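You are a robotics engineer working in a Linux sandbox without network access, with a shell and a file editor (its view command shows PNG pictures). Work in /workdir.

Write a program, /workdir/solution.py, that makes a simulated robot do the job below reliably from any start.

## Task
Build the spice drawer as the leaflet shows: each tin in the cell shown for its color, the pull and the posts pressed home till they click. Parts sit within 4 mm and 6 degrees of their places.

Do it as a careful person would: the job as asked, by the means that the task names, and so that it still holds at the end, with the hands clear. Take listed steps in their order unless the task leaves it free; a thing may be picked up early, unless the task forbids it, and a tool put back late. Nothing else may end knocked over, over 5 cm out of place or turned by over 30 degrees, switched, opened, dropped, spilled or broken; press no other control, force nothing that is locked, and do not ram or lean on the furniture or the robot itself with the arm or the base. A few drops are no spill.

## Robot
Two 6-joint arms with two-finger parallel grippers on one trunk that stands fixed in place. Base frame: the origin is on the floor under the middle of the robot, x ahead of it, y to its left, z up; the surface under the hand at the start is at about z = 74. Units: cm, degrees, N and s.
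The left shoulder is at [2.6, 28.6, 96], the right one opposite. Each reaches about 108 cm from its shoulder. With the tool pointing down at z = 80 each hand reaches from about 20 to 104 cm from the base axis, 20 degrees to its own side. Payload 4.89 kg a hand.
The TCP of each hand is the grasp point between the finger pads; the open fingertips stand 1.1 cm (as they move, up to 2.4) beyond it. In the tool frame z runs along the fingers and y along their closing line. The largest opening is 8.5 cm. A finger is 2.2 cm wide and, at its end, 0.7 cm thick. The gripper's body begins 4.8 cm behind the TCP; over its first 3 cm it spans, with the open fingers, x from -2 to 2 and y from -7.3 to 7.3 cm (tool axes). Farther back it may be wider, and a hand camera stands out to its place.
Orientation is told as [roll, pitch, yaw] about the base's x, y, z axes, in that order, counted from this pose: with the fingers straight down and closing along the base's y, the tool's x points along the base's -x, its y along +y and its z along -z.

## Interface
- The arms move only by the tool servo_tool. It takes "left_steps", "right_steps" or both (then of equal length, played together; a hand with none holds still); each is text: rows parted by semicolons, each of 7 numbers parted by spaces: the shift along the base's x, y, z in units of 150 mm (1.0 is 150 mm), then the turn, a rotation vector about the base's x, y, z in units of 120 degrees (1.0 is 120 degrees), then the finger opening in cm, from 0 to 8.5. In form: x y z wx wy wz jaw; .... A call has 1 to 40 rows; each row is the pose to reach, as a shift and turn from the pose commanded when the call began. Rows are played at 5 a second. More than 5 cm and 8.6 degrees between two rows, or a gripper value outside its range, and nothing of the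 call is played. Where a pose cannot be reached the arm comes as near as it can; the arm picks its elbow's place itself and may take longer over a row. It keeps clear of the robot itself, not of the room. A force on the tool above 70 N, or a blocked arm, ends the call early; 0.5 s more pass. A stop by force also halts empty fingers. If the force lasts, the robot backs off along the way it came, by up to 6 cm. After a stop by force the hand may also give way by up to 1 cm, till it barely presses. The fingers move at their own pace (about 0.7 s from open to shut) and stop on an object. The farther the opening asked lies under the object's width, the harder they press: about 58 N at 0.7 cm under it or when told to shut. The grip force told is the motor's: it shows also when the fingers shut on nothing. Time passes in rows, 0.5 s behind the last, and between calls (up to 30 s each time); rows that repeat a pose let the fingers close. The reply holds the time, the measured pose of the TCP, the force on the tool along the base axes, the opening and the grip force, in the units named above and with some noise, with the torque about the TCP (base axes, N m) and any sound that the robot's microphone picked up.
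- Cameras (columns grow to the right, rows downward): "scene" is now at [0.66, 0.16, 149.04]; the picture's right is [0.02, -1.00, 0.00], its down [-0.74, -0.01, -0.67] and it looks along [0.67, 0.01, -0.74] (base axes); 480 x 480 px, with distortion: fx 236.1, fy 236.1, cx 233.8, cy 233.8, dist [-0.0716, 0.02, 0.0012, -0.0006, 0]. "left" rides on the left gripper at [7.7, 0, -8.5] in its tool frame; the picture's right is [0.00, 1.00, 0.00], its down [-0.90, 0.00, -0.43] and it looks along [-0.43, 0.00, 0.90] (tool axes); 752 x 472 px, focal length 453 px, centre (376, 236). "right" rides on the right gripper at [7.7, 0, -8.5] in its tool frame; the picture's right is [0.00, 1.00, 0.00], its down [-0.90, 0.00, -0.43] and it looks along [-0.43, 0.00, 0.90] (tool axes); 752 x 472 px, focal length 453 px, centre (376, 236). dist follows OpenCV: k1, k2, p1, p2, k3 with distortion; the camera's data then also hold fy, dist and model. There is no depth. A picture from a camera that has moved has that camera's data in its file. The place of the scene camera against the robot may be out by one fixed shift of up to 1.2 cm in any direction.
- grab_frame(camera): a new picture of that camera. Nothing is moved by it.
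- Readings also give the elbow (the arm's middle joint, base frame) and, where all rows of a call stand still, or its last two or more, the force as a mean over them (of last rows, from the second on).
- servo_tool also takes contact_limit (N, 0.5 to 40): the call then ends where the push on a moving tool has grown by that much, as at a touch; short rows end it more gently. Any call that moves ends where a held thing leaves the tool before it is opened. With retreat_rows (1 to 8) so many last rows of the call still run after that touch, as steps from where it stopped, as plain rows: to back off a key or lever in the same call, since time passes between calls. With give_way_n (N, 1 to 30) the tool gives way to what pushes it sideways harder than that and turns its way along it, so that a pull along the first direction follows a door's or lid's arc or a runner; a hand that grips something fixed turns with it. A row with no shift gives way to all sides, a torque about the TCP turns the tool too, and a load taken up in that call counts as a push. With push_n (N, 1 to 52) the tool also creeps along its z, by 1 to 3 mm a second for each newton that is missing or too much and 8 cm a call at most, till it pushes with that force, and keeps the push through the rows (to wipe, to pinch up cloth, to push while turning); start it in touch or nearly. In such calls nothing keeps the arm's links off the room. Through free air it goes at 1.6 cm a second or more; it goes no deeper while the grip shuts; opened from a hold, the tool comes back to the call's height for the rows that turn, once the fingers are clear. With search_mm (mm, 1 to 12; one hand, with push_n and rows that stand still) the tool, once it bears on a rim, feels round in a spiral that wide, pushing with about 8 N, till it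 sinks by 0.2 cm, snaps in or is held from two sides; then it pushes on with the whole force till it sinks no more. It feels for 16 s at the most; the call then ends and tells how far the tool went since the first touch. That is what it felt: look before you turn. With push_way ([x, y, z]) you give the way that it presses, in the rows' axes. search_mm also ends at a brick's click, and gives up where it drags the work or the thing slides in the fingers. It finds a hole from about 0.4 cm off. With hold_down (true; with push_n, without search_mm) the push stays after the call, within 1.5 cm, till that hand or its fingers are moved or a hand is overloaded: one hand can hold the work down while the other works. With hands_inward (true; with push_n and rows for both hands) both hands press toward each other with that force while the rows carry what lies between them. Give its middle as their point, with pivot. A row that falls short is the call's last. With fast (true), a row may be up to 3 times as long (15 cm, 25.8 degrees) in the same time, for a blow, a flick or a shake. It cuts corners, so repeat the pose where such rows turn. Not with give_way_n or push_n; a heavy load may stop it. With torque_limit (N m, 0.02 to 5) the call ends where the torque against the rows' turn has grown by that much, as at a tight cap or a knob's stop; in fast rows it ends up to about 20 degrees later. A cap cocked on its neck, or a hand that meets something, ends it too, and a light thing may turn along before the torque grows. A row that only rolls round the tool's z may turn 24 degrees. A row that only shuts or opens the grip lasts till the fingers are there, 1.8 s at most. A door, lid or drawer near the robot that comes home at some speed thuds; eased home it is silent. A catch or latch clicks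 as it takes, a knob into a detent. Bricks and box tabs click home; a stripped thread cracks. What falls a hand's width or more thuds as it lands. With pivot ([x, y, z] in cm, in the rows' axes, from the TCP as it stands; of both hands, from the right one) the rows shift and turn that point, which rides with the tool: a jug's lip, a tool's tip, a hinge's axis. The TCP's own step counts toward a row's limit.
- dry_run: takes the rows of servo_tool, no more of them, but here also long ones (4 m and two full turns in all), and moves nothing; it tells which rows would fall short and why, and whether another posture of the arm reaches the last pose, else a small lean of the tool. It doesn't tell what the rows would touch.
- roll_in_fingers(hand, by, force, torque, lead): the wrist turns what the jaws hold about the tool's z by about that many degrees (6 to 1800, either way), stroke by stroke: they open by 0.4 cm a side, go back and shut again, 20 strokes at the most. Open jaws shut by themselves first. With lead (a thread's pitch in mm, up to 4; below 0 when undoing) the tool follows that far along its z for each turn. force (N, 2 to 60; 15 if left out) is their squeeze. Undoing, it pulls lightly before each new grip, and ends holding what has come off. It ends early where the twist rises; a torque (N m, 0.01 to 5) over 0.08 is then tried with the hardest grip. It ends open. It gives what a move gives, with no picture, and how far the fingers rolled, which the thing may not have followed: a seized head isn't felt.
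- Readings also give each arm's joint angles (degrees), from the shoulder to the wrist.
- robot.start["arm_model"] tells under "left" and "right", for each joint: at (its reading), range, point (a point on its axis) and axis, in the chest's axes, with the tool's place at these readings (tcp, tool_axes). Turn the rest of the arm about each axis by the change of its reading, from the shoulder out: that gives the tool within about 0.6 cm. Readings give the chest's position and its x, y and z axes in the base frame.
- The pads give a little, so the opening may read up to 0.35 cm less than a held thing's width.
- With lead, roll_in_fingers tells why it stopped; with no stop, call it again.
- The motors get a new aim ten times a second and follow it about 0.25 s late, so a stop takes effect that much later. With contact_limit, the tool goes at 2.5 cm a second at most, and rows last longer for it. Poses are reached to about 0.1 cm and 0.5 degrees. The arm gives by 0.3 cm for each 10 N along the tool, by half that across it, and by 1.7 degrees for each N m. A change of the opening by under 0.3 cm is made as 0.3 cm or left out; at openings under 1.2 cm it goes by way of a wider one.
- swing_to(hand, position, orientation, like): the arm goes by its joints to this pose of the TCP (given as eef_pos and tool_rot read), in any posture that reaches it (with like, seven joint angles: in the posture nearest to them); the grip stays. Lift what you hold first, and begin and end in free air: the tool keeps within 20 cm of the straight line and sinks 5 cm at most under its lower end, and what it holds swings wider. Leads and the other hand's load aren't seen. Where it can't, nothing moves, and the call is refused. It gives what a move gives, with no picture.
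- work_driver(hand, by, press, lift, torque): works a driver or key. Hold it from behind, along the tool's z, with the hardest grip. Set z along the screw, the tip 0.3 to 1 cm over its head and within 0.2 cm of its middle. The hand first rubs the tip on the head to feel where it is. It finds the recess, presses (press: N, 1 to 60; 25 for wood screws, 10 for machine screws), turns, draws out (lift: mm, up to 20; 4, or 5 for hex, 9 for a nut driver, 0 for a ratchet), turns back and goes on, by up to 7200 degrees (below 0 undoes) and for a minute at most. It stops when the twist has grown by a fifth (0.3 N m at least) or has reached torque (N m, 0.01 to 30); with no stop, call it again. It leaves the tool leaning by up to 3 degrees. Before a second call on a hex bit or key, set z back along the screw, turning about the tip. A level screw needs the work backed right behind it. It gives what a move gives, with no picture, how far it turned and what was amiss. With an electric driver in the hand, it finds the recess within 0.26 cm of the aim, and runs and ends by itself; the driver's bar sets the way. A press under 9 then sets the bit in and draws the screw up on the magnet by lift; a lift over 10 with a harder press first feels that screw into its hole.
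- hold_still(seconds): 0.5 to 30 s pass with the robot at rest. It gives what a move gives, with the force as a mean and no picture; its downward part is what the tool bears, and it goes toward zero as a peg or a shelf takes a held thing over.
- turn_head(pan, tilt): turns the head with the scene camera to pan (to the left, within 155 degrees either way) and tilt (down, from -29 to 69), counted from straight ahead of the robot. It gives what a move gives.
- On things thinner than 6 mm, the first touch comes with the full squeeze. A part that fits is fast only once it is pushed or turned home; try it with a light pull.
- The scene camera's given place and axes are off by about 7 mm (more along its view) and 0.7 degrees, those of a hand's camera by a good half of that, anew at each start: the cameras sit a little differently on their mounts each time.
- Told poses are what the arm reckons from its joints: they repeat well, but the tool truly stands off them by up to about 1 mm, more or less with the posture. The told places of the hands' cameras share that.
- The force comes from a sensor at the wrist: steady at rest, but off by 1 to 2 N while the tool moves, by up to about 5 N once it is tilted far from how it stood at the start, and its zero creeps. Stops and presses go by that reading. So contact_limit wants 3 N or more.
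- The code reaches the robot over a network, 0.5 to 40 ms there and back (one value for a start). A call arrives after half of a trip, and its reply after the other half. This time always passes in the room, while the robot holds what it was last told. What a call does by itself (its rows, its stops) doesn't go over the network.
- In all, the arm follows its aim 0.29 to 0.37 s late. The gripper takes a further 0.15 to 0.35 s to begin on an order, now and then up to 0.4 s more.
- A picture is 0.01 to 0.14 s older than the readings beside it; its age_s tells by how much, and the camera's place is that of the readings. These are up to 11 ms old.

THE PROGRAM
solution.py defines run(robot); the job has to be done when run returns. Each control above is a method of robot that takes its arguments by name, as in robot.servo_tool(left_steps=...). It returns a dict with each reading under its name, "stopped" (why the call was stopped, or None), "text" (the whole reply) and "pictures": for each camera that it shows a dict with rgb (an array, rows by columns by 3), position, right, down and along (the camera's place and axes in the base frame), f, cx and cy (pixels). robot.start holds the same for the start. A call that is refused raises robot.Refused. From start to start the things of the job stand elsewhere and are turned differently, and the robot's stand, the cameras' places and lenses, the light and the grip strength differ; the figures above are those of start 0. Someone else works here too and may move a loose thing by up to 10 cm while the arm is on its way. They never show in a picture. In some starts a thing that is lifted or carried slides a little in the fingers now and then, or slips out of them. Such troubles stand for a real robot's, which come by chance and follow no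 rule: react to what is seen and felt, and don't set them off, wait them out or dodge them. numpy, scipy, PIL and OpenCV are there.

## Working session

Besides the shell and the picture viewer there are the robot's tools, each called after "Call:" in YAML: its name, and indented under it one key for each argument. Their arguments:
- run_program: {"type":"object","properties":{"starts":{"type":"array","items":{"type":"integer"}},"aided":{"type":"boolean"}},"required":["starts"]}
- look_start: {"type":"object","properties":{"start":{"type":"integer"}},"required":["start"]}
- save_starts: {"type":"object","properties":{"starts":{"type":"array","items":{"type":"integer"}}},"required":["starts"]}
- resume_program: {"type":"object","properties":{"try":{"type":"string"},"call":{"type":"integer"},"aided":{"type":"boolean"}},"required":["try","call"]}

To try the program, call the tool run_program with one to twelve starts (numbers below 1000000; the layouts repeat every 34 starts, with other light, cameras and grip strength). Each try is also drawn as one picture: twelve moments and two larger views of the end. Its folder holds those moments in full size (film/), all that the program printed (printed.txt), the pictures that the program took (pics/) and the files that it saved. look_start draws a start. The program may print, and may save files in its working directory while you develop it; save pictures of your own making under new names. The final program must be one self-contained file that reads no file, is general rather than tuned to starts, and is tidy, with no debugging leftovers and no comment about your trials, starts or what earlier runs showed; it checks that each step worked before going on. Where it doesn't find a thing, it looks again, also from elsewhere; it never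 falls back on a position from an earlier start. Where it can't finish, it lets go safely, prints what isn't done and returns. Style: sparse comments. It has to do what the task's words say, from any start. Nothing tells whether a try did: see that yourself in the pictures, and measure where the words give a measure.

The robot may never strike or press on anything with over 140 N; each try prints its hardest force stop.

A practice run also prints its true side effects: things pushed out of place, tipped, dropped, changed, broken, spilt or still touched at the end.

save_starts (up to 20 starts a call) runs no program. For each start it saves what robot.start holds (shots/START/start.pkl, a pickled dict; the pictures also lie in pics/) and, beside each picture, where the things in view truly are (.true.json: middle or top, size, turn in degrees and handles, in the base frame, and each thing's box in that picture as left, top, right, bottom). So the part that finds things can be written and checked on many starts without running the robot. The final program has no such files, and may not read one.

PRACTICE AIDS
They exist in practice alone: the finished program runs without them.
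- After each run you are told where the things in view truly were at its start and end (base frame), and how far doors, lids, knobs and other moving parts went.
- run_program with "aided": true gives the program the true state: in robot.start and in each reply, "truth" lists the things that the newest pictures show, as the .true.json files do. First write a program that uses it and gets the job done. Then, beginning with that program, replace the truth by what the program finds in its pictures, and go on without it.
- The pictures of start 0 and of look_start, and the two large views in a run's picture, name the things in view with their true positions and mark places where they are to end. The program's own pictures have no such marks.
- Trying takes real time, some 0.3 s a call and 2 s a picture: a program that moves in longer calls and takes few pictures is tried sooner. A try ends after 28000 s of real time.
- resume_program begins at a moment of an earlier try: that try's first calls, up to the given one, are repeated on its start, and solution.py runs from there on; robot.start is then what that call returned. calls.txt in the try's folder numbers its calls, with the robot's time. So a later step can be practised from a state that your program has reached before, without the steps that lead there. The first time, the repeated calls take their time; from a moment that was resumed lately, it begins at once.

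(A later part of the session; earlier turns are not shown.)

```bash
cd /workdir; cat build.sh; wc -l src/*.py dev/*.py; cat src/10_geom.py src/20_parts.py
```

```text
#!/bin/bash
# usage: build.sh extra-files...
cd /workdir
for f in src/*.py "$@"; do cat $f; echo; echo; done | python3 -c "import sys;print(sys.stdin.read().rstrip())" > solution.py
  129 src/10_geom.py
  135 src/20_parts.py
  373 src/30_vision.py
  161 src/40_arm.py
  125 src/50_plan.py
  348 src/60_job.py
   48 dev/data.py
   34 dev/exp1.py
   25 dev/exp2.py
   40 dev/exp3.py
   20 dev/fake.py
   22 dev/m1.py
   21 dev/m2.py
   32 dev/m3.py
   28 dev/m4.py
   20 dev/mini.py
   23 dev/plot_layouts.py
    4 dev/quiet.py
   25 dev/reach.py
   16 dev/show.py
   12 dev/t_cal.py
   22 dev/t_col.py
    6 dev/t_l2.py
   19 dev/t_leaf.py
   16 dev/t_ov.py
   19 dev/t_plan.py
   13 dev/t_scan.py
   40 dev/t_table.py
   12 dev/trace.py
    8 dev/truth.py
   70 dev/vis0.py
 1866 total
"""Builds the spice drawer: dividers, front, pull, tins, posts and rails, in the leaflet's order.

Units are cm, degrees and N. Poses are 4 x 4 matrices in the base frame. A part's frame lies in the
middle of its top face, with x along its length.
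"""
import itertools
from functools import lru_cache

import cv2
import numpy as np
from scipy.spatial.transform import Rotation

TABLE_Z = 74.0
DOWN = np.diag([-1.0, 1.0, -1.0, 1.0])


class Trouble(Exception):
    """A step did not work."""


def pose(p=(0, 0, 0), yaw=0.0, pitch=0.0, roll=0.0):
    a, b, c = np.radians([yaw, pitch, roll])
    ca, sa, cb, sb, cc, sc = np.cos(a), np.sin(a), np.cos(b), np.sin(b), np.cos(c), np.sin(c)
    return np.array([[ca * cb, ca * sb * sc - sa * cc, ca * sb * cc + sa * sc, p[0]],
                     [sa * cb, sa * sb * sc + ca * cc, sa * sb * cc - ca * sc, p[1]],
                     [-sb, cb * sc, cb * cc, p[2]],
                     [0, 0, 0, 1.0]])


def angles(T):
    """Yaw, pitch and roll of a pose."""
    return np.degrees([np.arctan2(T[1, 0], T[0, 0]), np.arcsin(np.clip(-T[2, 0], -1, 1)),
                       np.arctan2(T[2, 1], T[2, 2])])


def tool(p, yaw=0.0, pitch=0.0, roll=0.0):
    return pose(p, yaw, pitch, roll) @ DOWN


def inv(T):
    out = np.eye(4)
    out[:3, :3] = T[:3, :3].T
    out[:3, 3] = -T[:3, 3] @ T[:3, :3]
    return out


def apply(T, points):
    return np.asarray(points) @ T[:3, :3].T + T[:3, 3]


def shifted(T, by):
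    out = T.copy()
    out[:3, 3] += by
    return out


def raised(T, height):
    return shifted(T, (0, 0, height))


def twist(v):
    """The pose for a shift v[:3] and a rotation vector v[3:6]."""
    out = np.eye(4)
    out[:3, :3] = cv2.Rodrigues(np.radians(np.asarray(v[3:6], float)))[0]
    out[:3, 3] = v[:3]
    return out


def untwist(T):
    return np.r_[T[:3, 3], np.degrees(cv2.Rodrigues(T[:3, :3])[0][:, 0])]


def blend(A, B, k):
    return B if k == 1 else A @ twist(k * untwist(inv(A) @ B))


def gap(A, B):
    """Distance and angle between two poses."""
    cosine = (np.sum(A[:3, :3] * B[:3, :3]) - 1) / 2
    return np.linalg.norm(A[:3, 3] - B[:3, 3]), np.degrees(np.arccos(np.clip(cosine, -1, 1)))


def wrap(angle, period=360.0):
    return (angle + period / 2) % period - period / 2


def block(x, y, z):
    """A solid from its three ranges: middle, half sizes and whether it is round."""
    ranges = np.sort(np.array([x, y, z], float))
    return np.r_[ranges.mean(1), np.ptp(ranges, axis=1) / 2, 0]


def rod(radius, z, at=(0, 0)):
    return np.r_[at, np.mean(z), radius, radius, abs(z[1] - z[0]) / 2, 1]


class Solids:
    """Blocks and upright rods, each set with its own pose."""

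    def __init__(self, placed):
        self.frames = np.array([inv(T @ pose(s[:3])) for T, solids in placed for s in solids]).reshape(-1, 4, 4)
        rows = np.array([s for _, solids in placed for s in solids]).reshape(-1, 7)
        self.half, self.round = rows[:, 3:6], rows[:, 6] > 0

    def local(self, points):
        return points @ self.frames[:, :3, :3].transpose(0, 2, 1) + self.frames[:, None, :3, 3]

    def distance(self, points):
        q = np.abs(self.local(points))
        q[self.round, :, 0] = np.hypot(q[self.round, :, 0], q[self.round, :, 1])
        q[self.round, :, 1] = 0
        q -= self.half[:, None]
        x, y, z = q[..., 0], q[..., 1], q[..., 2]
        outside = np.sqrt(np.maximum(x, 0) ** 2 + np.maximum(y, 0) ** 2 + np.maximum(z, 0) ** 2)
        return (outside + np.minimum(np.maximum(np.maximum(x, y), z), 0)).min(0, initial=np.inf)

    def hides(self, eye, points, shrink=0.03):
        """Which of the points can't be seen from the eye."""
        origin = self.local(eye[None])
        ray = self.local(points) - origin
        ray[np.abs(ray) < 1e-9] = 1e-9
        half = self.half[:, None] - shrink
        ends = np.stack([(-half - origin) / ray, (half - origin) / ray])
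        enter, leave = ends.min(0), ends.max(0)
        o, r = origin[self.round, :, :2], ray[self.round, :, :2]
        a, b, c = (r * r).sum(2), (o * r).sum(2), (o * o).sum(2) - half[self.round, :, 0] ** 2
        root = np.sqrt(np.maximum(b * b - a * c, 0))
        enter[self.round, :, 0], leave[self.round, :, 0] = (-b - root) / a, (-b + root) / a
        return (np.maximum(enter.max(2), 0) < np.minimum(leave.min(2), 1)).any(0)
# ---------------------------------------------------------------- shapes of the parts

def loop(points):
    return list(zip(points, points[1:] + points[:1]))


def rectangle(x, y, z=0.0):
    return loop([(x[0], y[0], z), (x[1], y[0], z), (x[1], y[1], z), (x[0], y[1], z)])


def ring(radius, z=0.0, at=(0, 0)):
    n = int(8 + 6 * radius)
    turns, radius = np.arange(n) * 2 * np.pi / n, radius / np.cos(np.pi / n) ** 0.75
    return loop([(at[0] + radius * np.cos(a), at[1] + radius * np.sin(a), z) for a in turns])


def plate(outline, half, swap=False):
    """The edges of an outline (x, z) drawn out along y, or along x with swap."""
    faces = [[(s * half, u, z) if swap else (u, s * half, z) for u, z in outline] for s in (1, -1)]
    return loop(faces[0]) + loop(faces[1]) + list(zip(*faces))


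def notches(places, z, depth):
    way = np.sign(depth)
    cut = [(0.55, 0), (0.35, 0.4 * way), (0.35, depth)]
    return [(x + s * u, z + v) for x in places for s in (-1, 1) for u, v in cut[::-s]]


class Shape:
    """Solids to keep clear of and edges to look for; top is the top's height over the table at the start."""

    def __init__(self, name, top, solids, edges, colour, period=180):
        self.name, self.top, self.solids, self.colour, self.period = name, top, solids, colour, period
        pieces = []
        for a, b in np.array(edges, float):
            steps = np.linspace(a, b, int(np.linalg.norm(b - a) / 0.9) + 2)
            pieces += zip(steps, steps[1:])
        self.edges = np.array(pieces)
        rows = np.array(solids)
        self.low, self.high = (rows[:, :3] - rows[:, 3:6]).min(0), (rows[:, :3] + rows[:, 3:6]).max(0)

    def outline(self, eye):
        """The edges with the sides of the rods, as seen from a point in the part's frame."""
        out = [self.edges]
        for x, y, z, radius, _, half, is_rod in self.solids:
            away = np.hypot(eye[0] - x, eye[1] - y)
            if is_rod and away > 1.2 * radius:
                for a in np.arctan2(eye[1] - y, eye[0] - x) + np.array([1, -1]) * np.arccos(radius / away):
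                    steps = np.linspace((0, 0, -half), (0, 0, half), int(2 * half / 0.6) + 2)
                    steps += (x + radius * np.cos(a), y + radius * np.sin(a), z)
                    out.append(np.stack([steps[:-1], steps[1:]], 1))
        return np.concatenate(out)


COLUMNS, ROWS = (-6.6, 0.0, 6.6), (-3.3, 3.3)
HOLES = [(x, y) for y in (-10.4, 10.4) for x in (-11.0, 11.0)]


def box_shape():
    def wall(half, across, places):
        slots = [(p + s * 0.34, across + d) for p in places for s, d in ((-1, 0), (-1, 0.5), (1, 0.5), (1, 0))]
        return [(-half, across)] + slots

    side, end = wall(12.9, 9.6, COLUMNS), wall(9.6, 12.9, ROWS)
    inner = side + [(v, -u) for u, v in end]
    inner += [(-x, -y) for x, y in inner]
    edges = rectangle((-14.5, 14.5), (-11.2, 11.2)) + loop([(x, y, 0) for x, y in inner])
    edges += [((x, y, 0), (x, y, -3.5)) for x, y in inner if (abs(x) == 12.9) != (abs(y) == 9.6)]
    solids = [block((-14.5, 14.5), (-11.5, 11.5), (-6.2, -5.4))]
    for s in (1, -1):
        solids += [block((-14.5, 14.5), (9.6 * s, 11.2 * s), (-6.2, 0)), block((12.9 * s, 14.5 * s), (-11.2, 11.2), (-6.2, 0)),
                   block((-15.5, -15.0), (6.2 * s, 7.8 * s), (-4.9, -0.9))]
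        edges += rectangle((-15.5, -15.0), (6.2 * s, 7.8 * s), -0.9)
    for hole in HOLES:
        edges += ring(0.43, 0, hole)
    return Shape("box", 6.2, solids, edges, "wood", 360)


def divider_shape(name, half, colour, above=(), below=()):
    outline = ([(-half, -5.0), (-half, 0)] + notches(above, 0, -2.7) + [(half, 0), (half, -5.0), (half - 0.2, -5.4)]
               + notches(below, -5.4, 2.7)[::-1] + [(0.2 - half, -5.4)])
    solids = []
    for places, z in ((above, (-2.7, 0)), (below, (-5.4, -2.7))):
        ends = [-half] + [x + s * 0.45 for x in places for s in (-1, 1)] + [half]
        solids += [block(ends[k:k + 2], (-0.3, 0.3), z) for k in range(0, len(ends), 2)]
    return Shape(name, 6.0, solids + [block((-half, half), (-0.3, 0.3), (-2.8, -2.6))], plate(outline, 0.3), colour)


def front_shape():
    outline = [(-12.5, -12), (-12.5, 0), (-4.6, 0), (-4.6, -0.3), (4.6, -0.3), (4.6, 0), (12.5, 0), (12.5, -12)]
    slots = [((x + u, 0.9, -11.5), (x + u, 0.9, -6.6)) for x in (-7, 7) for u in (-0.375, 0.375)]
    solids = [block((-12.5, 12.5), (-0.9, 0.9), (-12, -0.3))]
    solids += [block((4.6 * s, 12.5 * s), (-0.9, 0.9), (-0.5, 0)) for s in (1, -1)]
    return Shape("front", 12.6, solids, plate(outline, 0.9) + slots, "white", 360)


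def pull_shape():
    legs = [(-1.9, -1.65, -1.0), (-0.51, -0.26, -1.85), (1.65, 1.9, -1.85)]
    outline = [p for a, b, z in legs for p in ((a, -0.25), (a, z), (b, z), (b, -0.25))][1:-1] + [(1.9, 0), (-1.9, 0)]
    solids = [block((-4.5, 4.5), (-1.9, 1.9), (-0.25, 0))] + [block((-4.5, 4.5), (a, b), (z, 0)) for a, b, z in legs]
    return Shape("pull", 1.85, solids, plate(outline, 4.5, swap=True), "gold", 360)


BOX, FRONT, PULL = box_shape(), front_shape(), pull_shape()
LONG = divider_shape("long divider", 13.35, "walnut", above=COLUMNS)
SHORT = divider_shape("short divider", 10.05, "cherry", below=ROWS)
TINS = {colour: Shape(colour + " tin", 7.8, [rod(2.8, (-7.8, 0))], ring(2.8) + ring(2.55, -7.8), colour, 0)
        for colour in ("blue", "yellow", "green", "red")}
POST = Shape("post", 7.2, [rod(0.3, (-1.2, 0)), rod(0.7, (-4.8, -1.2)), rod(0.39, (-6.0, -4.8))],
             ring(0.18) + ring(0.7, -1.2) + ring(0.7, -4.8), "black", 0)
POST_RACK = Shape("post rack", 2.4, [block((-8, 8), (-2.4, 2.4), (-2.4, 0))], rectangle((-8, 8), (-2.4, 2.4)), "wood")
RAIL = Shape("rail", 2.6, [block((-12.5, 12.5), (-0.7, 0.7), (-1, 0))],
             plate([(-12.5, -1), (-12.5, 0), (12.5, 0), (12.5, -1)], 0.7) + ring(0.35, 0, (11, 0)) + ring(0.35, 0, (-11, 0)),
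             "metal")

# The rests that the parts stand in, in the frame of each part.
RESTS = {LONG: [block((-9.8, 9.8), (-2.2, 2.2), (-6, -3.6))], SHORT: [block((-7.5, 7.5), (-2.2, 2.2), (-6, -3.6))],
         FRONT: [block((-10, 10), (-3, 3), (-12.6, -10))],
         RAIL: [block((-7.8, 7.8), (-2.1, 2.1), (-2.6, -2))] + [block((6.2 * s, 7.8 * s), (-2.1, 2.1), (-2.6, -0.6)) for s in (1, -1)]}


def on_sheet(u, v):
    """A point of the leaflet, which leans back by 30 degrees, from the middle of its lower edge."""
    return v * 0.5, -u, v * 0.866


def sheet_shape(*outlines):
    edges = [edge for points in outlines for edge in loop([on_sheet(*p) for p in points])]
    return Shape("leaflet", 0.5, [block((5, 6), (0, 1), (0, 1))], edges, "white")


PLAN_OUTLINE = [(14.5, 1.45), (14.5, 7.7), (6.5, 7.7), (6.5, 8.0), (6.05, 8.0), (6.05, 5.8), (5.6, 5.8), (5.6, 3.35),
                (6.05, 3.35), (6.05, 1.15), (6.5, 1.15), (6.5, 1.45)]
PLAN, LEAFLET = sheet_shape(PLAN_OUTLINE), sheet_shape(PLAN_OUTLINE, [(-21.07, 0), (21.07, 0), (21.07, 29.7), (-21.07, 29.7)])
CELLS = [(x, y) for x in (-9.9, -3.3, 3.3, 9.9) for y in (-6.6, 0.0, 6.6)]
```

```bash
cd /workdir; cat src/30_vision.py
```

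```text
# ---------------------------------------------------------------- cameras

def camera_pose(picture):
    u, _, v = np.linalg.svd(np.array([picture["right"], picture["down"], picture["along"]]).T)
    T = pose(picture["position"])
    T[:3, :3] = u @ v
    return T


def find_table(picture):
    """The pose of the green table top in a picture of the scene camera."""
    log = np.log(cv2.GaussianBlur(picture["rgb"].astype(np.float32), (0, 0), 1.0) + 6)
    green = log[..., 1] - 0.8 * log[..., 0] - 0.2 * log[..., 2]
    green = np.clip(green - np.median(green), -0.02, 0.12)
    grid = np.stack(np.broadcast_arrays(np.arange(20.0, 150)[:, None], np.arange(-110.0, 110), TABLE_Z), -1)
    k1, k2, p1, p2, k3 = picture["dist"]
    best = (-np.inf, None)
    for yaw in range(-80, 81):
        seen = apply(inv(camera_pose(picture)) @ pose(yaw=yaw), grid)
        x, y = np.moveaxis(seen[..., :2] / np.maximum(seen[..., 2:], 1), -1, 0)
        r2 = x * x + y * y
        gain = 1 + k1 * r2 + k2 * r2 ** 2 + k3 * r2 ** 3
        u = (x * gain + 2 * p1 * x * y + p2 * (r2 + 2 * x * x)) * picture["f"] + picture["cx"] - 0.5
        v = (y * gain + p1 * (r2 + 2 * y * y) + 2 * p2 * x * y) * picture["fy"] + picture["cy"] - 0.5
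        flat = cv2.remap(green, u.astype(np.float32), v.astype(np.float32), cv2.INTER_LINEAR)
        inner, top, outer = (cv2.boxFilter(flat, -1, (121 + d, 71 + d), normalize=False, borderType=cv2.BORDER_CONSTANT)
                             for d in (-12, 0, 12))
        score = 4.25 * top - 2 * inner - 2 * outer
        if score.max() > best[0]:
            best = score.max(), pose(yaw=yaw) @ pose(grid[np.unravel_index(score.argmax(), score.shape)])
    return best[1]


class Camera:
    """A hand's camera: its mount as told, and a correction (shift, turn, focal length in percent)."""

    def __init__(self, start, name):
        model = start["arm_model"][name]
        hand = pose(np.add(start["chest position"], model["tcp"]))
        hand[:3, :3] = Rotation.from_matrix(np.transpose(model["tool_axes"])).as_matrix()
        self.name = name
        self.mount = inv(hand) @ camera_pose(start["pictures"][name])
        self.error, self.tone = np.zeros(7), None


def finger_blocks(jaw):
    tip, half = fingertip(jaw), jaw / 2
    return [block((-x, x), (s * (half + a), s * (half + b)), (tip - c, tip - d)) for s in (1, -1)
            for x, a, b, c, d in ((1.3, -0.1, 1.1, 2.0, -0.2), (1.3, -0.1, 1.8, 4.5, 0.8), (1.7, 0.0, 4.5, 7.5, 3.0))]


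class View:
    """A picture of a hand's camera."""

    def __init__(self, picture, camera, jaw):
        self.camera, self.fingers = camera, finger_blocks(jaw)
        self.hand = camera_pose(picture) @ inv(camera.mount)
        self.image = cv2.GaussianBlur(picture["rgb"].astype(np.float32), (0, 0), 0.8)
        self.told_focal, self.centre = picture["f"], np.array([picture["cx"], picture["cy"]]) - 0.5
        self.size = np.array(self.image.shape[1::-1])
        self.tone = camera.tone

    @property
    def eye(self):
        return self.hand @ self.camera.mount @ twist(self.camera.error)

    @property
    def focal(self):
        return self.told_focal * (1 + self.camera.error[6] / 100)

    def project(self, points):
        seen = apply(inv(self.eye), points)
        return seen[..., :2] / np.maximum(seen[..., 2:], 0.5) * self.focal + self.centre

    def at(self, pixels, image=None):
        grid = pixels.astype(np.float32).reshape(len(pixels), -1, 2)
        values = cv2.remap(self.image if image is None else image, grid, None, cv2.INTER_LINEAR)
        return values.reshape(pixels.shape[:-1] + values.shape[2:])

    def mask(self):
        """1 where the fingers leave the picture free."""
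        free = np.pad(np.ones(self.size[::-1] - 12, np.float32), 6)
        for solid in self.fingers:
            corners = solid[:3] + (solid[3:6] + 0.2) * list(itertools.product((1, -1), repeat=3))
            cv2.fillConvexPoly(free, cv2.convexHull(self.project(apply(self.hand, corners)).astype(np.int32)), 0)
        return free

    def shows(self, points, around=()):
        pixels = self.project(points)
        seen = np.all((pixels > 5) & (pixels < self.size - 6), axis=1)
        seen[seen] = ~Solids([(self.hand, self.fingers), *around]).hides(self.eye[:3, 3], points[seen])
        return seen


def pixel_moves(view, T, points, directions):
    """How far a part's points move along these picture directions with its pose and the camera's correction."""
    relative = inv(view.eye) @ T
    seen = apply(relative, points)
    radial = np.sum(directions * seen[:, :2], axis=1) / seen[:, 2]
    push = np.c_[directions, -radial] * view.focal / seen[:, 2:]
    local = push @ relative[:3, :3]
    return np.c_[local, np.radians(np.cross(points, local)), -push, -np.radians(np.cross(seen, push)), radial * view.focal / 100]


class Edges:
    """A shape's visible edges in a view: how they move with its pose, and the contrast found across them."""

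    def __init__(self, view, shape, T, around, reach=np.zeros(6)):
        edges = shape.outline(apply(inv(T), view.eye[:3, 3]))
        ends = view.project(apply(T, edges))
        keep = np.linalg.norm(ends[:, 1] - ends[:, 0], axis=1) > 2
        keep[keep] = view.shows(apply(T, edges[keep].mean(1)), [(T, shape.solids), *around])
        self.points, ends = edges[keep].mean(1), ends[keep]
        along = ends[:, 1] - ends[:, 0]
        normal = along[:, ::-1] * (-1, 1) / np.linalg.norm(along, axis=1, keepdims=True)
        self.moves = pixel_moves(view, T, self.points, normal)[:, :6]
        self.span = int(min(90, 7 + (np.abs(self.moves) @ reach).max(initial=0)))
        self.offsets = np.arange(-self.span, self.span + 0.1, 0.5)
        self.slope = self.strength = np.zeros((0, len(self.offsets)), np.float32)
        self.pixels = view.project(apply(T, self.points))
        if len(ends):
            spots = ends[:, None, 0] + along[:, None] * np.linspace(0.12, 0.88, 7)[:, None]
            across = np.arange(-self.span - 1, self.span + 1.1, 0.5)[:, None]
            pixels = spots[:, :, None] + normal[:, None, None] * across
            colours = view.at(np.clip(pixels, 0, view.size - 1)).mean(1)
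            self.slope = np.linalg.norm(colours[:, 4:] - colours[:, :-4], axis=2)
            sharp = np.maximum(self.slope - cv2.blur(self.slope, (17, 1)), 0)
            self.strength = sharp ** 2 / (sharp ** 2 + (1.5 + 0.03 * colours[:, 2:-2].mean(2)) ** 2)

    def peaks(self, within):
        """The offset of the nearest strong edge, and how much it counts."""
        slope = self.slope
        top = (slope[:, 1:-1] >= slope[:, :-2]) & (slope[:, 1:-1] > slope[:, 2:])
        worth = top * self.strength[:, 1:-1] * slope[:, 1:-1] ** 0.5 * np.exp(-(self.offsets[1:-1] / within) ** 2)
        rows, k = np.arange(len(slope)), worth.argmax(1) + 1
        a, b, c = slope[rows, k - 1], slope[rows, k], slope[rows, k + 1]
        offset = self.offsets[k] + 0.25 * np.clip((a - c) / np.minimum(a - 2 * b + c, -1e-6), -1, 1)
        return offset, self.strength[rows, k] * top[rows, k - 1] * (np.abs(offset) < 2 * within)

    def match(self):
        offset, weight = self.peaks(1.2)
        return weight * np.exp(-(offset / 1.2) ** 2)


def best_shift(sets, reach):
    """The change of pose within reach that lays the most edges on contrast, by a beam search."""
    span = max(e.span for e in sets)
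    strength = np.concatenate([np.pad(e.strength, ((0, 0), (2 * (span - e.span) + 1,) * 2)) for e in sets])
    moves = np.concatenate([e.moves for e in sets])
    thin = slice(None, None, len(moves) // 500 + 1)
    strength, moves = strength[thin], moves[thin]
    gain, half, cells = np.quantile(np.abs(moves), 0.85, axis=0), reach.copy(), np.zeros((1, 6))
    while True:
        k = np.argmax(half * gain)
        done = half[k] * gain[k] < 0.5
        if not done:
            half[k] /= 2
            cells = np.r_[cells - half[k] * np.eye(6)[k], cells + half[k] * np.eye(6)[k]]
        if done or len(cells) > 2000:
            width = 2 * int(1.2 * np.linalg.norm(half * gain)) + 1
            wide = cv2.blur(cv2.dilate(strength, np.ones((1, width), np.uint8)), (width, 1))
            wide[:, [0, -1]] = 0
            index = np.clip(2 * (cells @ moves.T + span) + 1.5, 0, wide.shape[1] - 1).astype(int)
            score = wide[np.arange(len(moves)), index].sum(1)
            score *= 1 - 0.04 * np.sum((cells / np.maximum(reach, 1e-6)) ** 2, axis=1)
            cells = cells[np.argsort(-score)[:1000]]
        if done:
            return cells[0]


def solve(moves, offsets, weights, mean, spread, scale):
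    """Robust least squares with a prior; gives the step and its covariance."""
    step, prior = np.zeros(len(mean)), 1 / np.maximum(spread, 1e-6) ** 2
    for width in (3 * scale, 2 * scale, scale, scale):
        w = weights / (1 + ((offsets - moves @ step) / width) ** 2) / 0.6 ** 2
        covariance = np.linalg.inv((moves.T * w) @ moves + np.diag(prior))
        step = covariance @ ((moves.T * w) @ offsets + prior * mean)
    return step, covariance


class Fit:
    """A shape's pose in some views, searched within reach (shifts and turns in its own frame) of a guess."""

    def __init__(self, shape, guess, views, reach, around=(), spread=None):
        reach = np.array(reach, float)
        spread = reach if spread is None else np.array(spread, float)
        self.pose, self.quality, self.seen, self.doubt = guess, 0.0, 0, spread
        sets = [Edges(v, shape, guess, around, reach) for v in views]
        views = [v for v, e in zip(views, sets) if len(e.points)]
        if sum(len(e.points) for e in sets) < 6:
            return
        total = best_shift(sets, reach)
        for within in (2.5, 1.8, 1.4, 0):
            self.pose = guess @ twist(total)
            sets = [Edges(v, shape, self.pose, around) for v in views]
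            if within:
                offsets, weights = np.concatenate([e.peaks(within) for e in sets], axis=1)
                step, covariance = solve(np.concatenate([e.moves for e in sets]), offsets, weights, -total, spread, within / 3)
                total = total + step
        self.match = np.concatenate([e.match() for e in sets])
        self.seen, self.quality = len(self.match), self.match.sum() / max(len(self.match), 1)
        self.doubt = np.sqrt(np.diag(covariance))


def calibrate(camera, box, views, around):
    """Corrects the camera from views of the box out of several directions; gives the box's pose and the views used."""
    spread = np.array([3, 3, 0.15, 0.03, 0.03, 5, 0.4, 0.4, 0.8, 0.5, 0.5, 0.5, 0.6])
    level = box
    for reach in ((2.0, 2.0, 2.4, 0.8, 0.8, 3), (0.6, 0.6, 0.4, 0.2, 0.2, 1)):
        fits = [(v, Fit(BOX, box, [v], reach, around)) for v in views]
        found = [(v, Edges(v, BOX, f.pose, around)) for v, f in fits if f.seen > 100 and f.quality > 0.55]
        for _ in range(3 if found else 0):
            rows = []
            for view, edges in found:
                off = edges.pixels - view.project(apply(box, edges.points))
                for axis in np.eye(2):
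                    moves = pixel_moves(view, box, edges.points, np.tile(axis, (len(off), 1)))
                    rows.append(np.c_[moves, off @ axis, np.full(len(off), 0.1)])
            rows = np.concatenate(rows)
            mean = -np.r_[untwist(inv(level) @ box), camera.error]
            step = solve(rows[:, :13], rows[:, 13], rows[:, 14], mean, spread, 2.0)[0]
            box, camera.error = box @ twist(step), camera.error + step[6:]
    return box, [v for v, _ in found]


# ---------------------------------------------------------------- finding things

# Mean and spread of log(R / G), log(B / G) and log(G), counted from the table's colour.
COLOURS = {"red": ((1.4, 0.0, -0.4), (0.4, 0.16, 0.8)), "yellow": ((0.48, -1.12, 0.65), (0.13, 0.3, 0.6)),
           "blue": ((-0.34, 0.68, 0.0), (0.18, 0.24, 0.8)), "green": ((-0.35, -0.55, 0.1), (0.16, 0.22, 0.8)),
           "metal": ((0.23, 0.08, 1.0), (0.09, 0.09, 0.7)), "black": ((0.17, 0.18, -1.7), (0.25, 0.25, 0.6)),
           "wood": ((0.34, -0.17, 0.75), (0.12, 0.12, 0.6)), "walnut": ((0.63, -0.22, -0.55), (0.15, 0.15, 0.7)),
           "cherry": ((0.57, -0.4, 0.0), (0.13, 0.15, 0.65)), "white": ((0.21, 0.06, 0.75), (0.08, 0.09, 0.6)),
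           "gold": ((0.56, -1.2, -0.15), (0.14, 0.28, 0.7))}


def tones(rgb):
    log = np.log(rgb + 4)
    return np.stack([log[..., 0] - log[..., 1], log[..., 2] - log[..., 1], log[..., 1]], -1)


def table_tone(view, table):
    spots = apply(table, [(x, y, 0) for x in range(-33, 34, 2) for y in range(-58, 59, 2)])
    found = tones(view.at(view.project(spots[view.shows(spots)])[:, None])[:, 0])
    return np.median(found[found[:, 0] <= np.quantile(found[:, 0], 0.45)], axis=0)


def likeness(view, colour, rgb):
    """How much these pixels of a view look like the colour, with the table's green as the measure of the light."""
    mean, spread = np.array(COLOURS[colour], np.float32)
    return np.exp(-0.25 * np.sum(((tones(rgb) - view.tone - mean) / spread) ** 2, axis=-1))


@lru_cache(maxsize=None)
def top_face(shape):
    """Points on a shape's top face and just beside it."""
    solids = Solids([(np.eye(4), shape.solids)])
    xs, ys = (np.linspace(-h - 0.9, h + 0.9, 2 * int(h / 0.3) + 7) for h in shape.high[:2])
    points = np.array([(x, y, -0.1 if shape is not FRONT else -0.35) for x in xs for y in ys])
    away = solids.distance(points)
    pick = np.random.default_rng(0).permutation
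    return pick(points[away < -0.04])[:40], pick(points[(away > 0.55) & (away < 0.95)])[:50]


def scan(shape, views, area, half, count):
    """The likeliest poses of an upright shape within a rectangle, by the edges and the colour of its top."""
    cell, bins = 0.3, 12
    pad = int(np.linalg.norm(shape.high[:2]) / cell) + 8
    xs, ys = (np.arange(-pad - int(h / cell), pad + int(h / cell) + 1) * cell for h in half)
    plane = raised(area, TABLE_Z + shape.top - area[2, 3])
    grid = apply(plane, np.stack(np.broadcast_arrays(xs[:, None], ys, 0), -1))
    edges, colour = np.zeros((bins, *grid.shape[:2]), np.float32), np.zeros(grid.shape[:2], np.float32)
    hull, weight = np.ones_like(colour), np.full_like(colour, 0.15)
    for view in views:
        pixels = view.project(grid)
        valid = view.at(pixels, view.mask()) > 0.99
        if not valid.any():
            continue
        flat = view.at(pixels, cv2.GaussianBlur(view.image, (0, 0), 1.0))
        like, flat = likeness(view, shape.colour, flat), np.log(flat + 12)
        dx, dy = cv2.Sobel(flat, -1, 0, 1, scale=0.125), cv2.Sobel(flat, -1, 1, 0, scale=0.125)
        xx, xy, yy = (dx * dx).sum(2), (dx * dy).sum(2), (dy * dy).sum(2)
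        size = (xx + yy) / (xx + yy + 0.12 ** 2) * valid
        angle = 0.5 * np.arctan2(2 * xy, xx - yy)
        for k in range(bins):
            edges[k] += size * np.cos(angle - k * np.pi / bins) ** 8
        colour += like * valid
        hull = np.where(valid, np.minimum(hull, like), hull)
        weight += valid
    edges = np.array([cv2.GaussianBlur(e / weight, (0, 0), 0.6) for e in edges])
    colour, hull = colour / weight, hull * (weight > 1)
    rim = shape.edges[np.all(shape.edges[..., 2] > -0.35, axis=1) & (np.abs(np.diff(shape.edges[..., 2])[:, 0]) < 0.01)]
    rim = rim[::len(rim) // 70 + 1]
    along = np.arctan2(*(rim[:, 1] - rim[:, 0]).T[1::-1])
    inside, beside = top_face(shape)

    def total(maps, points, turn):
        index = np.rint(apply(turn, points)[:, :2] / cell).astype(int) + pad
        return sum(m[i:i + len(xs) - 2 * pad, j:j + len(ys) - 2 * pad] for m, (i, j) in zip(maps, index)) / len(points)

    best, yaws = np.full((len(xs) - 2 * pad, len(ys) - 2 * pad), -np.inf, np.float32), 0
    for yaw in np.arange(0, 180 if shape.period else 1, 2.5):
        turn = pose(yaw=yaw)
        facing = np.rint((along + np.radians(yaw + 90)) / np.pi * bins).astype(int) % bins
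        score = (1.5 * total((edges[k] for k in facing), rim.mean(1), turn) + total(itertools.repeat(colour), inside, turn)
                 - total(itertools.repeat(hull), beside, turn))
        best, yaws = np.maximum(best, score), np.where(score > best, yaw, yaws)
    i, j = np.nonzero(best == cv2.dilate(best, np.ones((11, 11), np.uint8)))
    order = np.argsort(-best[i, j])[:count]
    return [(plane @ pose((xs[a + pad], ys[b + pad], 0), yaws[a, b]), best[a, b]) for a, b in zip(i[order], j[order])]


def colour_share(shape, T, views, around):
    points, found = apply(T, top_face(shape)[0]), [np.zeros(3)]
    for view in views:
        seen = points[view.shows(points, around)]
        if len(seen):
            found.append(likeness(view, shape.colour, view.at(view.project(seen)[:, None])[:, 0]))
    return np.concatenate(found).mean()


def which_way(shape, T, views, around):
    """Of a pose and its half turn, the one that the shape's one-sided edges speak for, and how clearly."""
    middles = shape.edges.mean(1)
    votes = []
    for turned in (T, T @ pose(yaw=180)):
        vote = 0.0
        for view in views:
            edges = Edges(view, shape, turned, around)
            alone = np.linalg.norm(edges.points[:, None] - middles * (-1, -1, 1), axis=2).min(1) > 0.12
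            vote += np.sum(edges.match()[alone] - 0.35)
        votes.append(vote)
    return T @ pose(yaw=180 * np.argmax(votes)), abs(votes[0] - votes[1])


def find(shape, count, views, area, half, others):
    """Up to count poses of a shape that lie apart from the other things and from each other."""
    around, found = [(t.pose, t.shape.solids) for t in others], []
    for guess, score in scan(shape, views, area, half, 2 * count + 4):
        fit = Fit(shape, guess, views, (0.8, 0.8, 0, 0, 0, 3 * bool(shape.period)), around)
        colour = colour_share(shape, fit.pose, views, around)
        if fit.quality > 0.22 and colour > 0.12 and fit.quality + colour > 0.7:
            found.append((score + 1.5 * fit.quality + colour, fit.pose))
    poses = []
    for _, T in sorted(found, key=lambda f: -f[0]):
        footing = apply(T, top_face(shape)[0] * (1, 1, 0)) * (1, 1, 0) + (0, 0, TABLE_Z + 1.2)
        taken = around + [(P, [block((-x, x), (-y - 1, y + 1), (-shape.top, 0))]) for P in poses for x, y, _ in [shape.high]]
        if len(poses) < count and Solids(taken).distance(footing).min() > 0.2:
            poses.append(T)
    return poses


def find_leaflet(views, table, around):
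    guesses = [table @ pose((x, y, LEAFLET.top), yaw) for x in (6, 10, 14, 18) for y in range(-15, 16, 6) for yaw in (-5, 5)]
    fits = [Fit(LEAFLET, T, views, (2.5, 3.5, 0.2, 0, 0, 5), around) for T in guesses]
    best = max(fits, key=lambda f: f.quality * min(f.seen, 100))
    return best.pose if best.quality > 0.4 else None


def read_plan(view, leaflet):
    """The cell of each tin in the leaflet's view from above, or None if that isn't plain."""
    fit = Fit(PLAN, leaflet, [view], (0.6, 0.6, 0.2, 0, 0, 0))
    spots = np.array([[on_sheet(10.52 + 0.274 * (x + u), 4.58 + 0.274 * (y + v)) for u in (-1, 0, 1) for v in (-1, 0, 1)]
                      for x, y in CELLS])
    spots = apply(fit.pose, spots)
    if fit.quality < 0.6 or not view.shows(spots[:, 4]).all():
        return None
    found = tones(view.at(view.project(spots)).mean(1))
    red, blue, light = (found - np.median(found, axis=0)).T
    signs = {"red": red - np.abs(blue) / 2, "green": -red - np.maximum(blue, 0), "blue": blue,
             "yellow": light / 2 - blue - np.abs(red) / 2}
    plan = {colour: CELLS[np.argmax(sign)] for colour, sign in signs.items() if np.ptp(np.sort(sign)[-2:]) > 0.12}
    return plan if len(set(plan.values())) == 4 else None
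```

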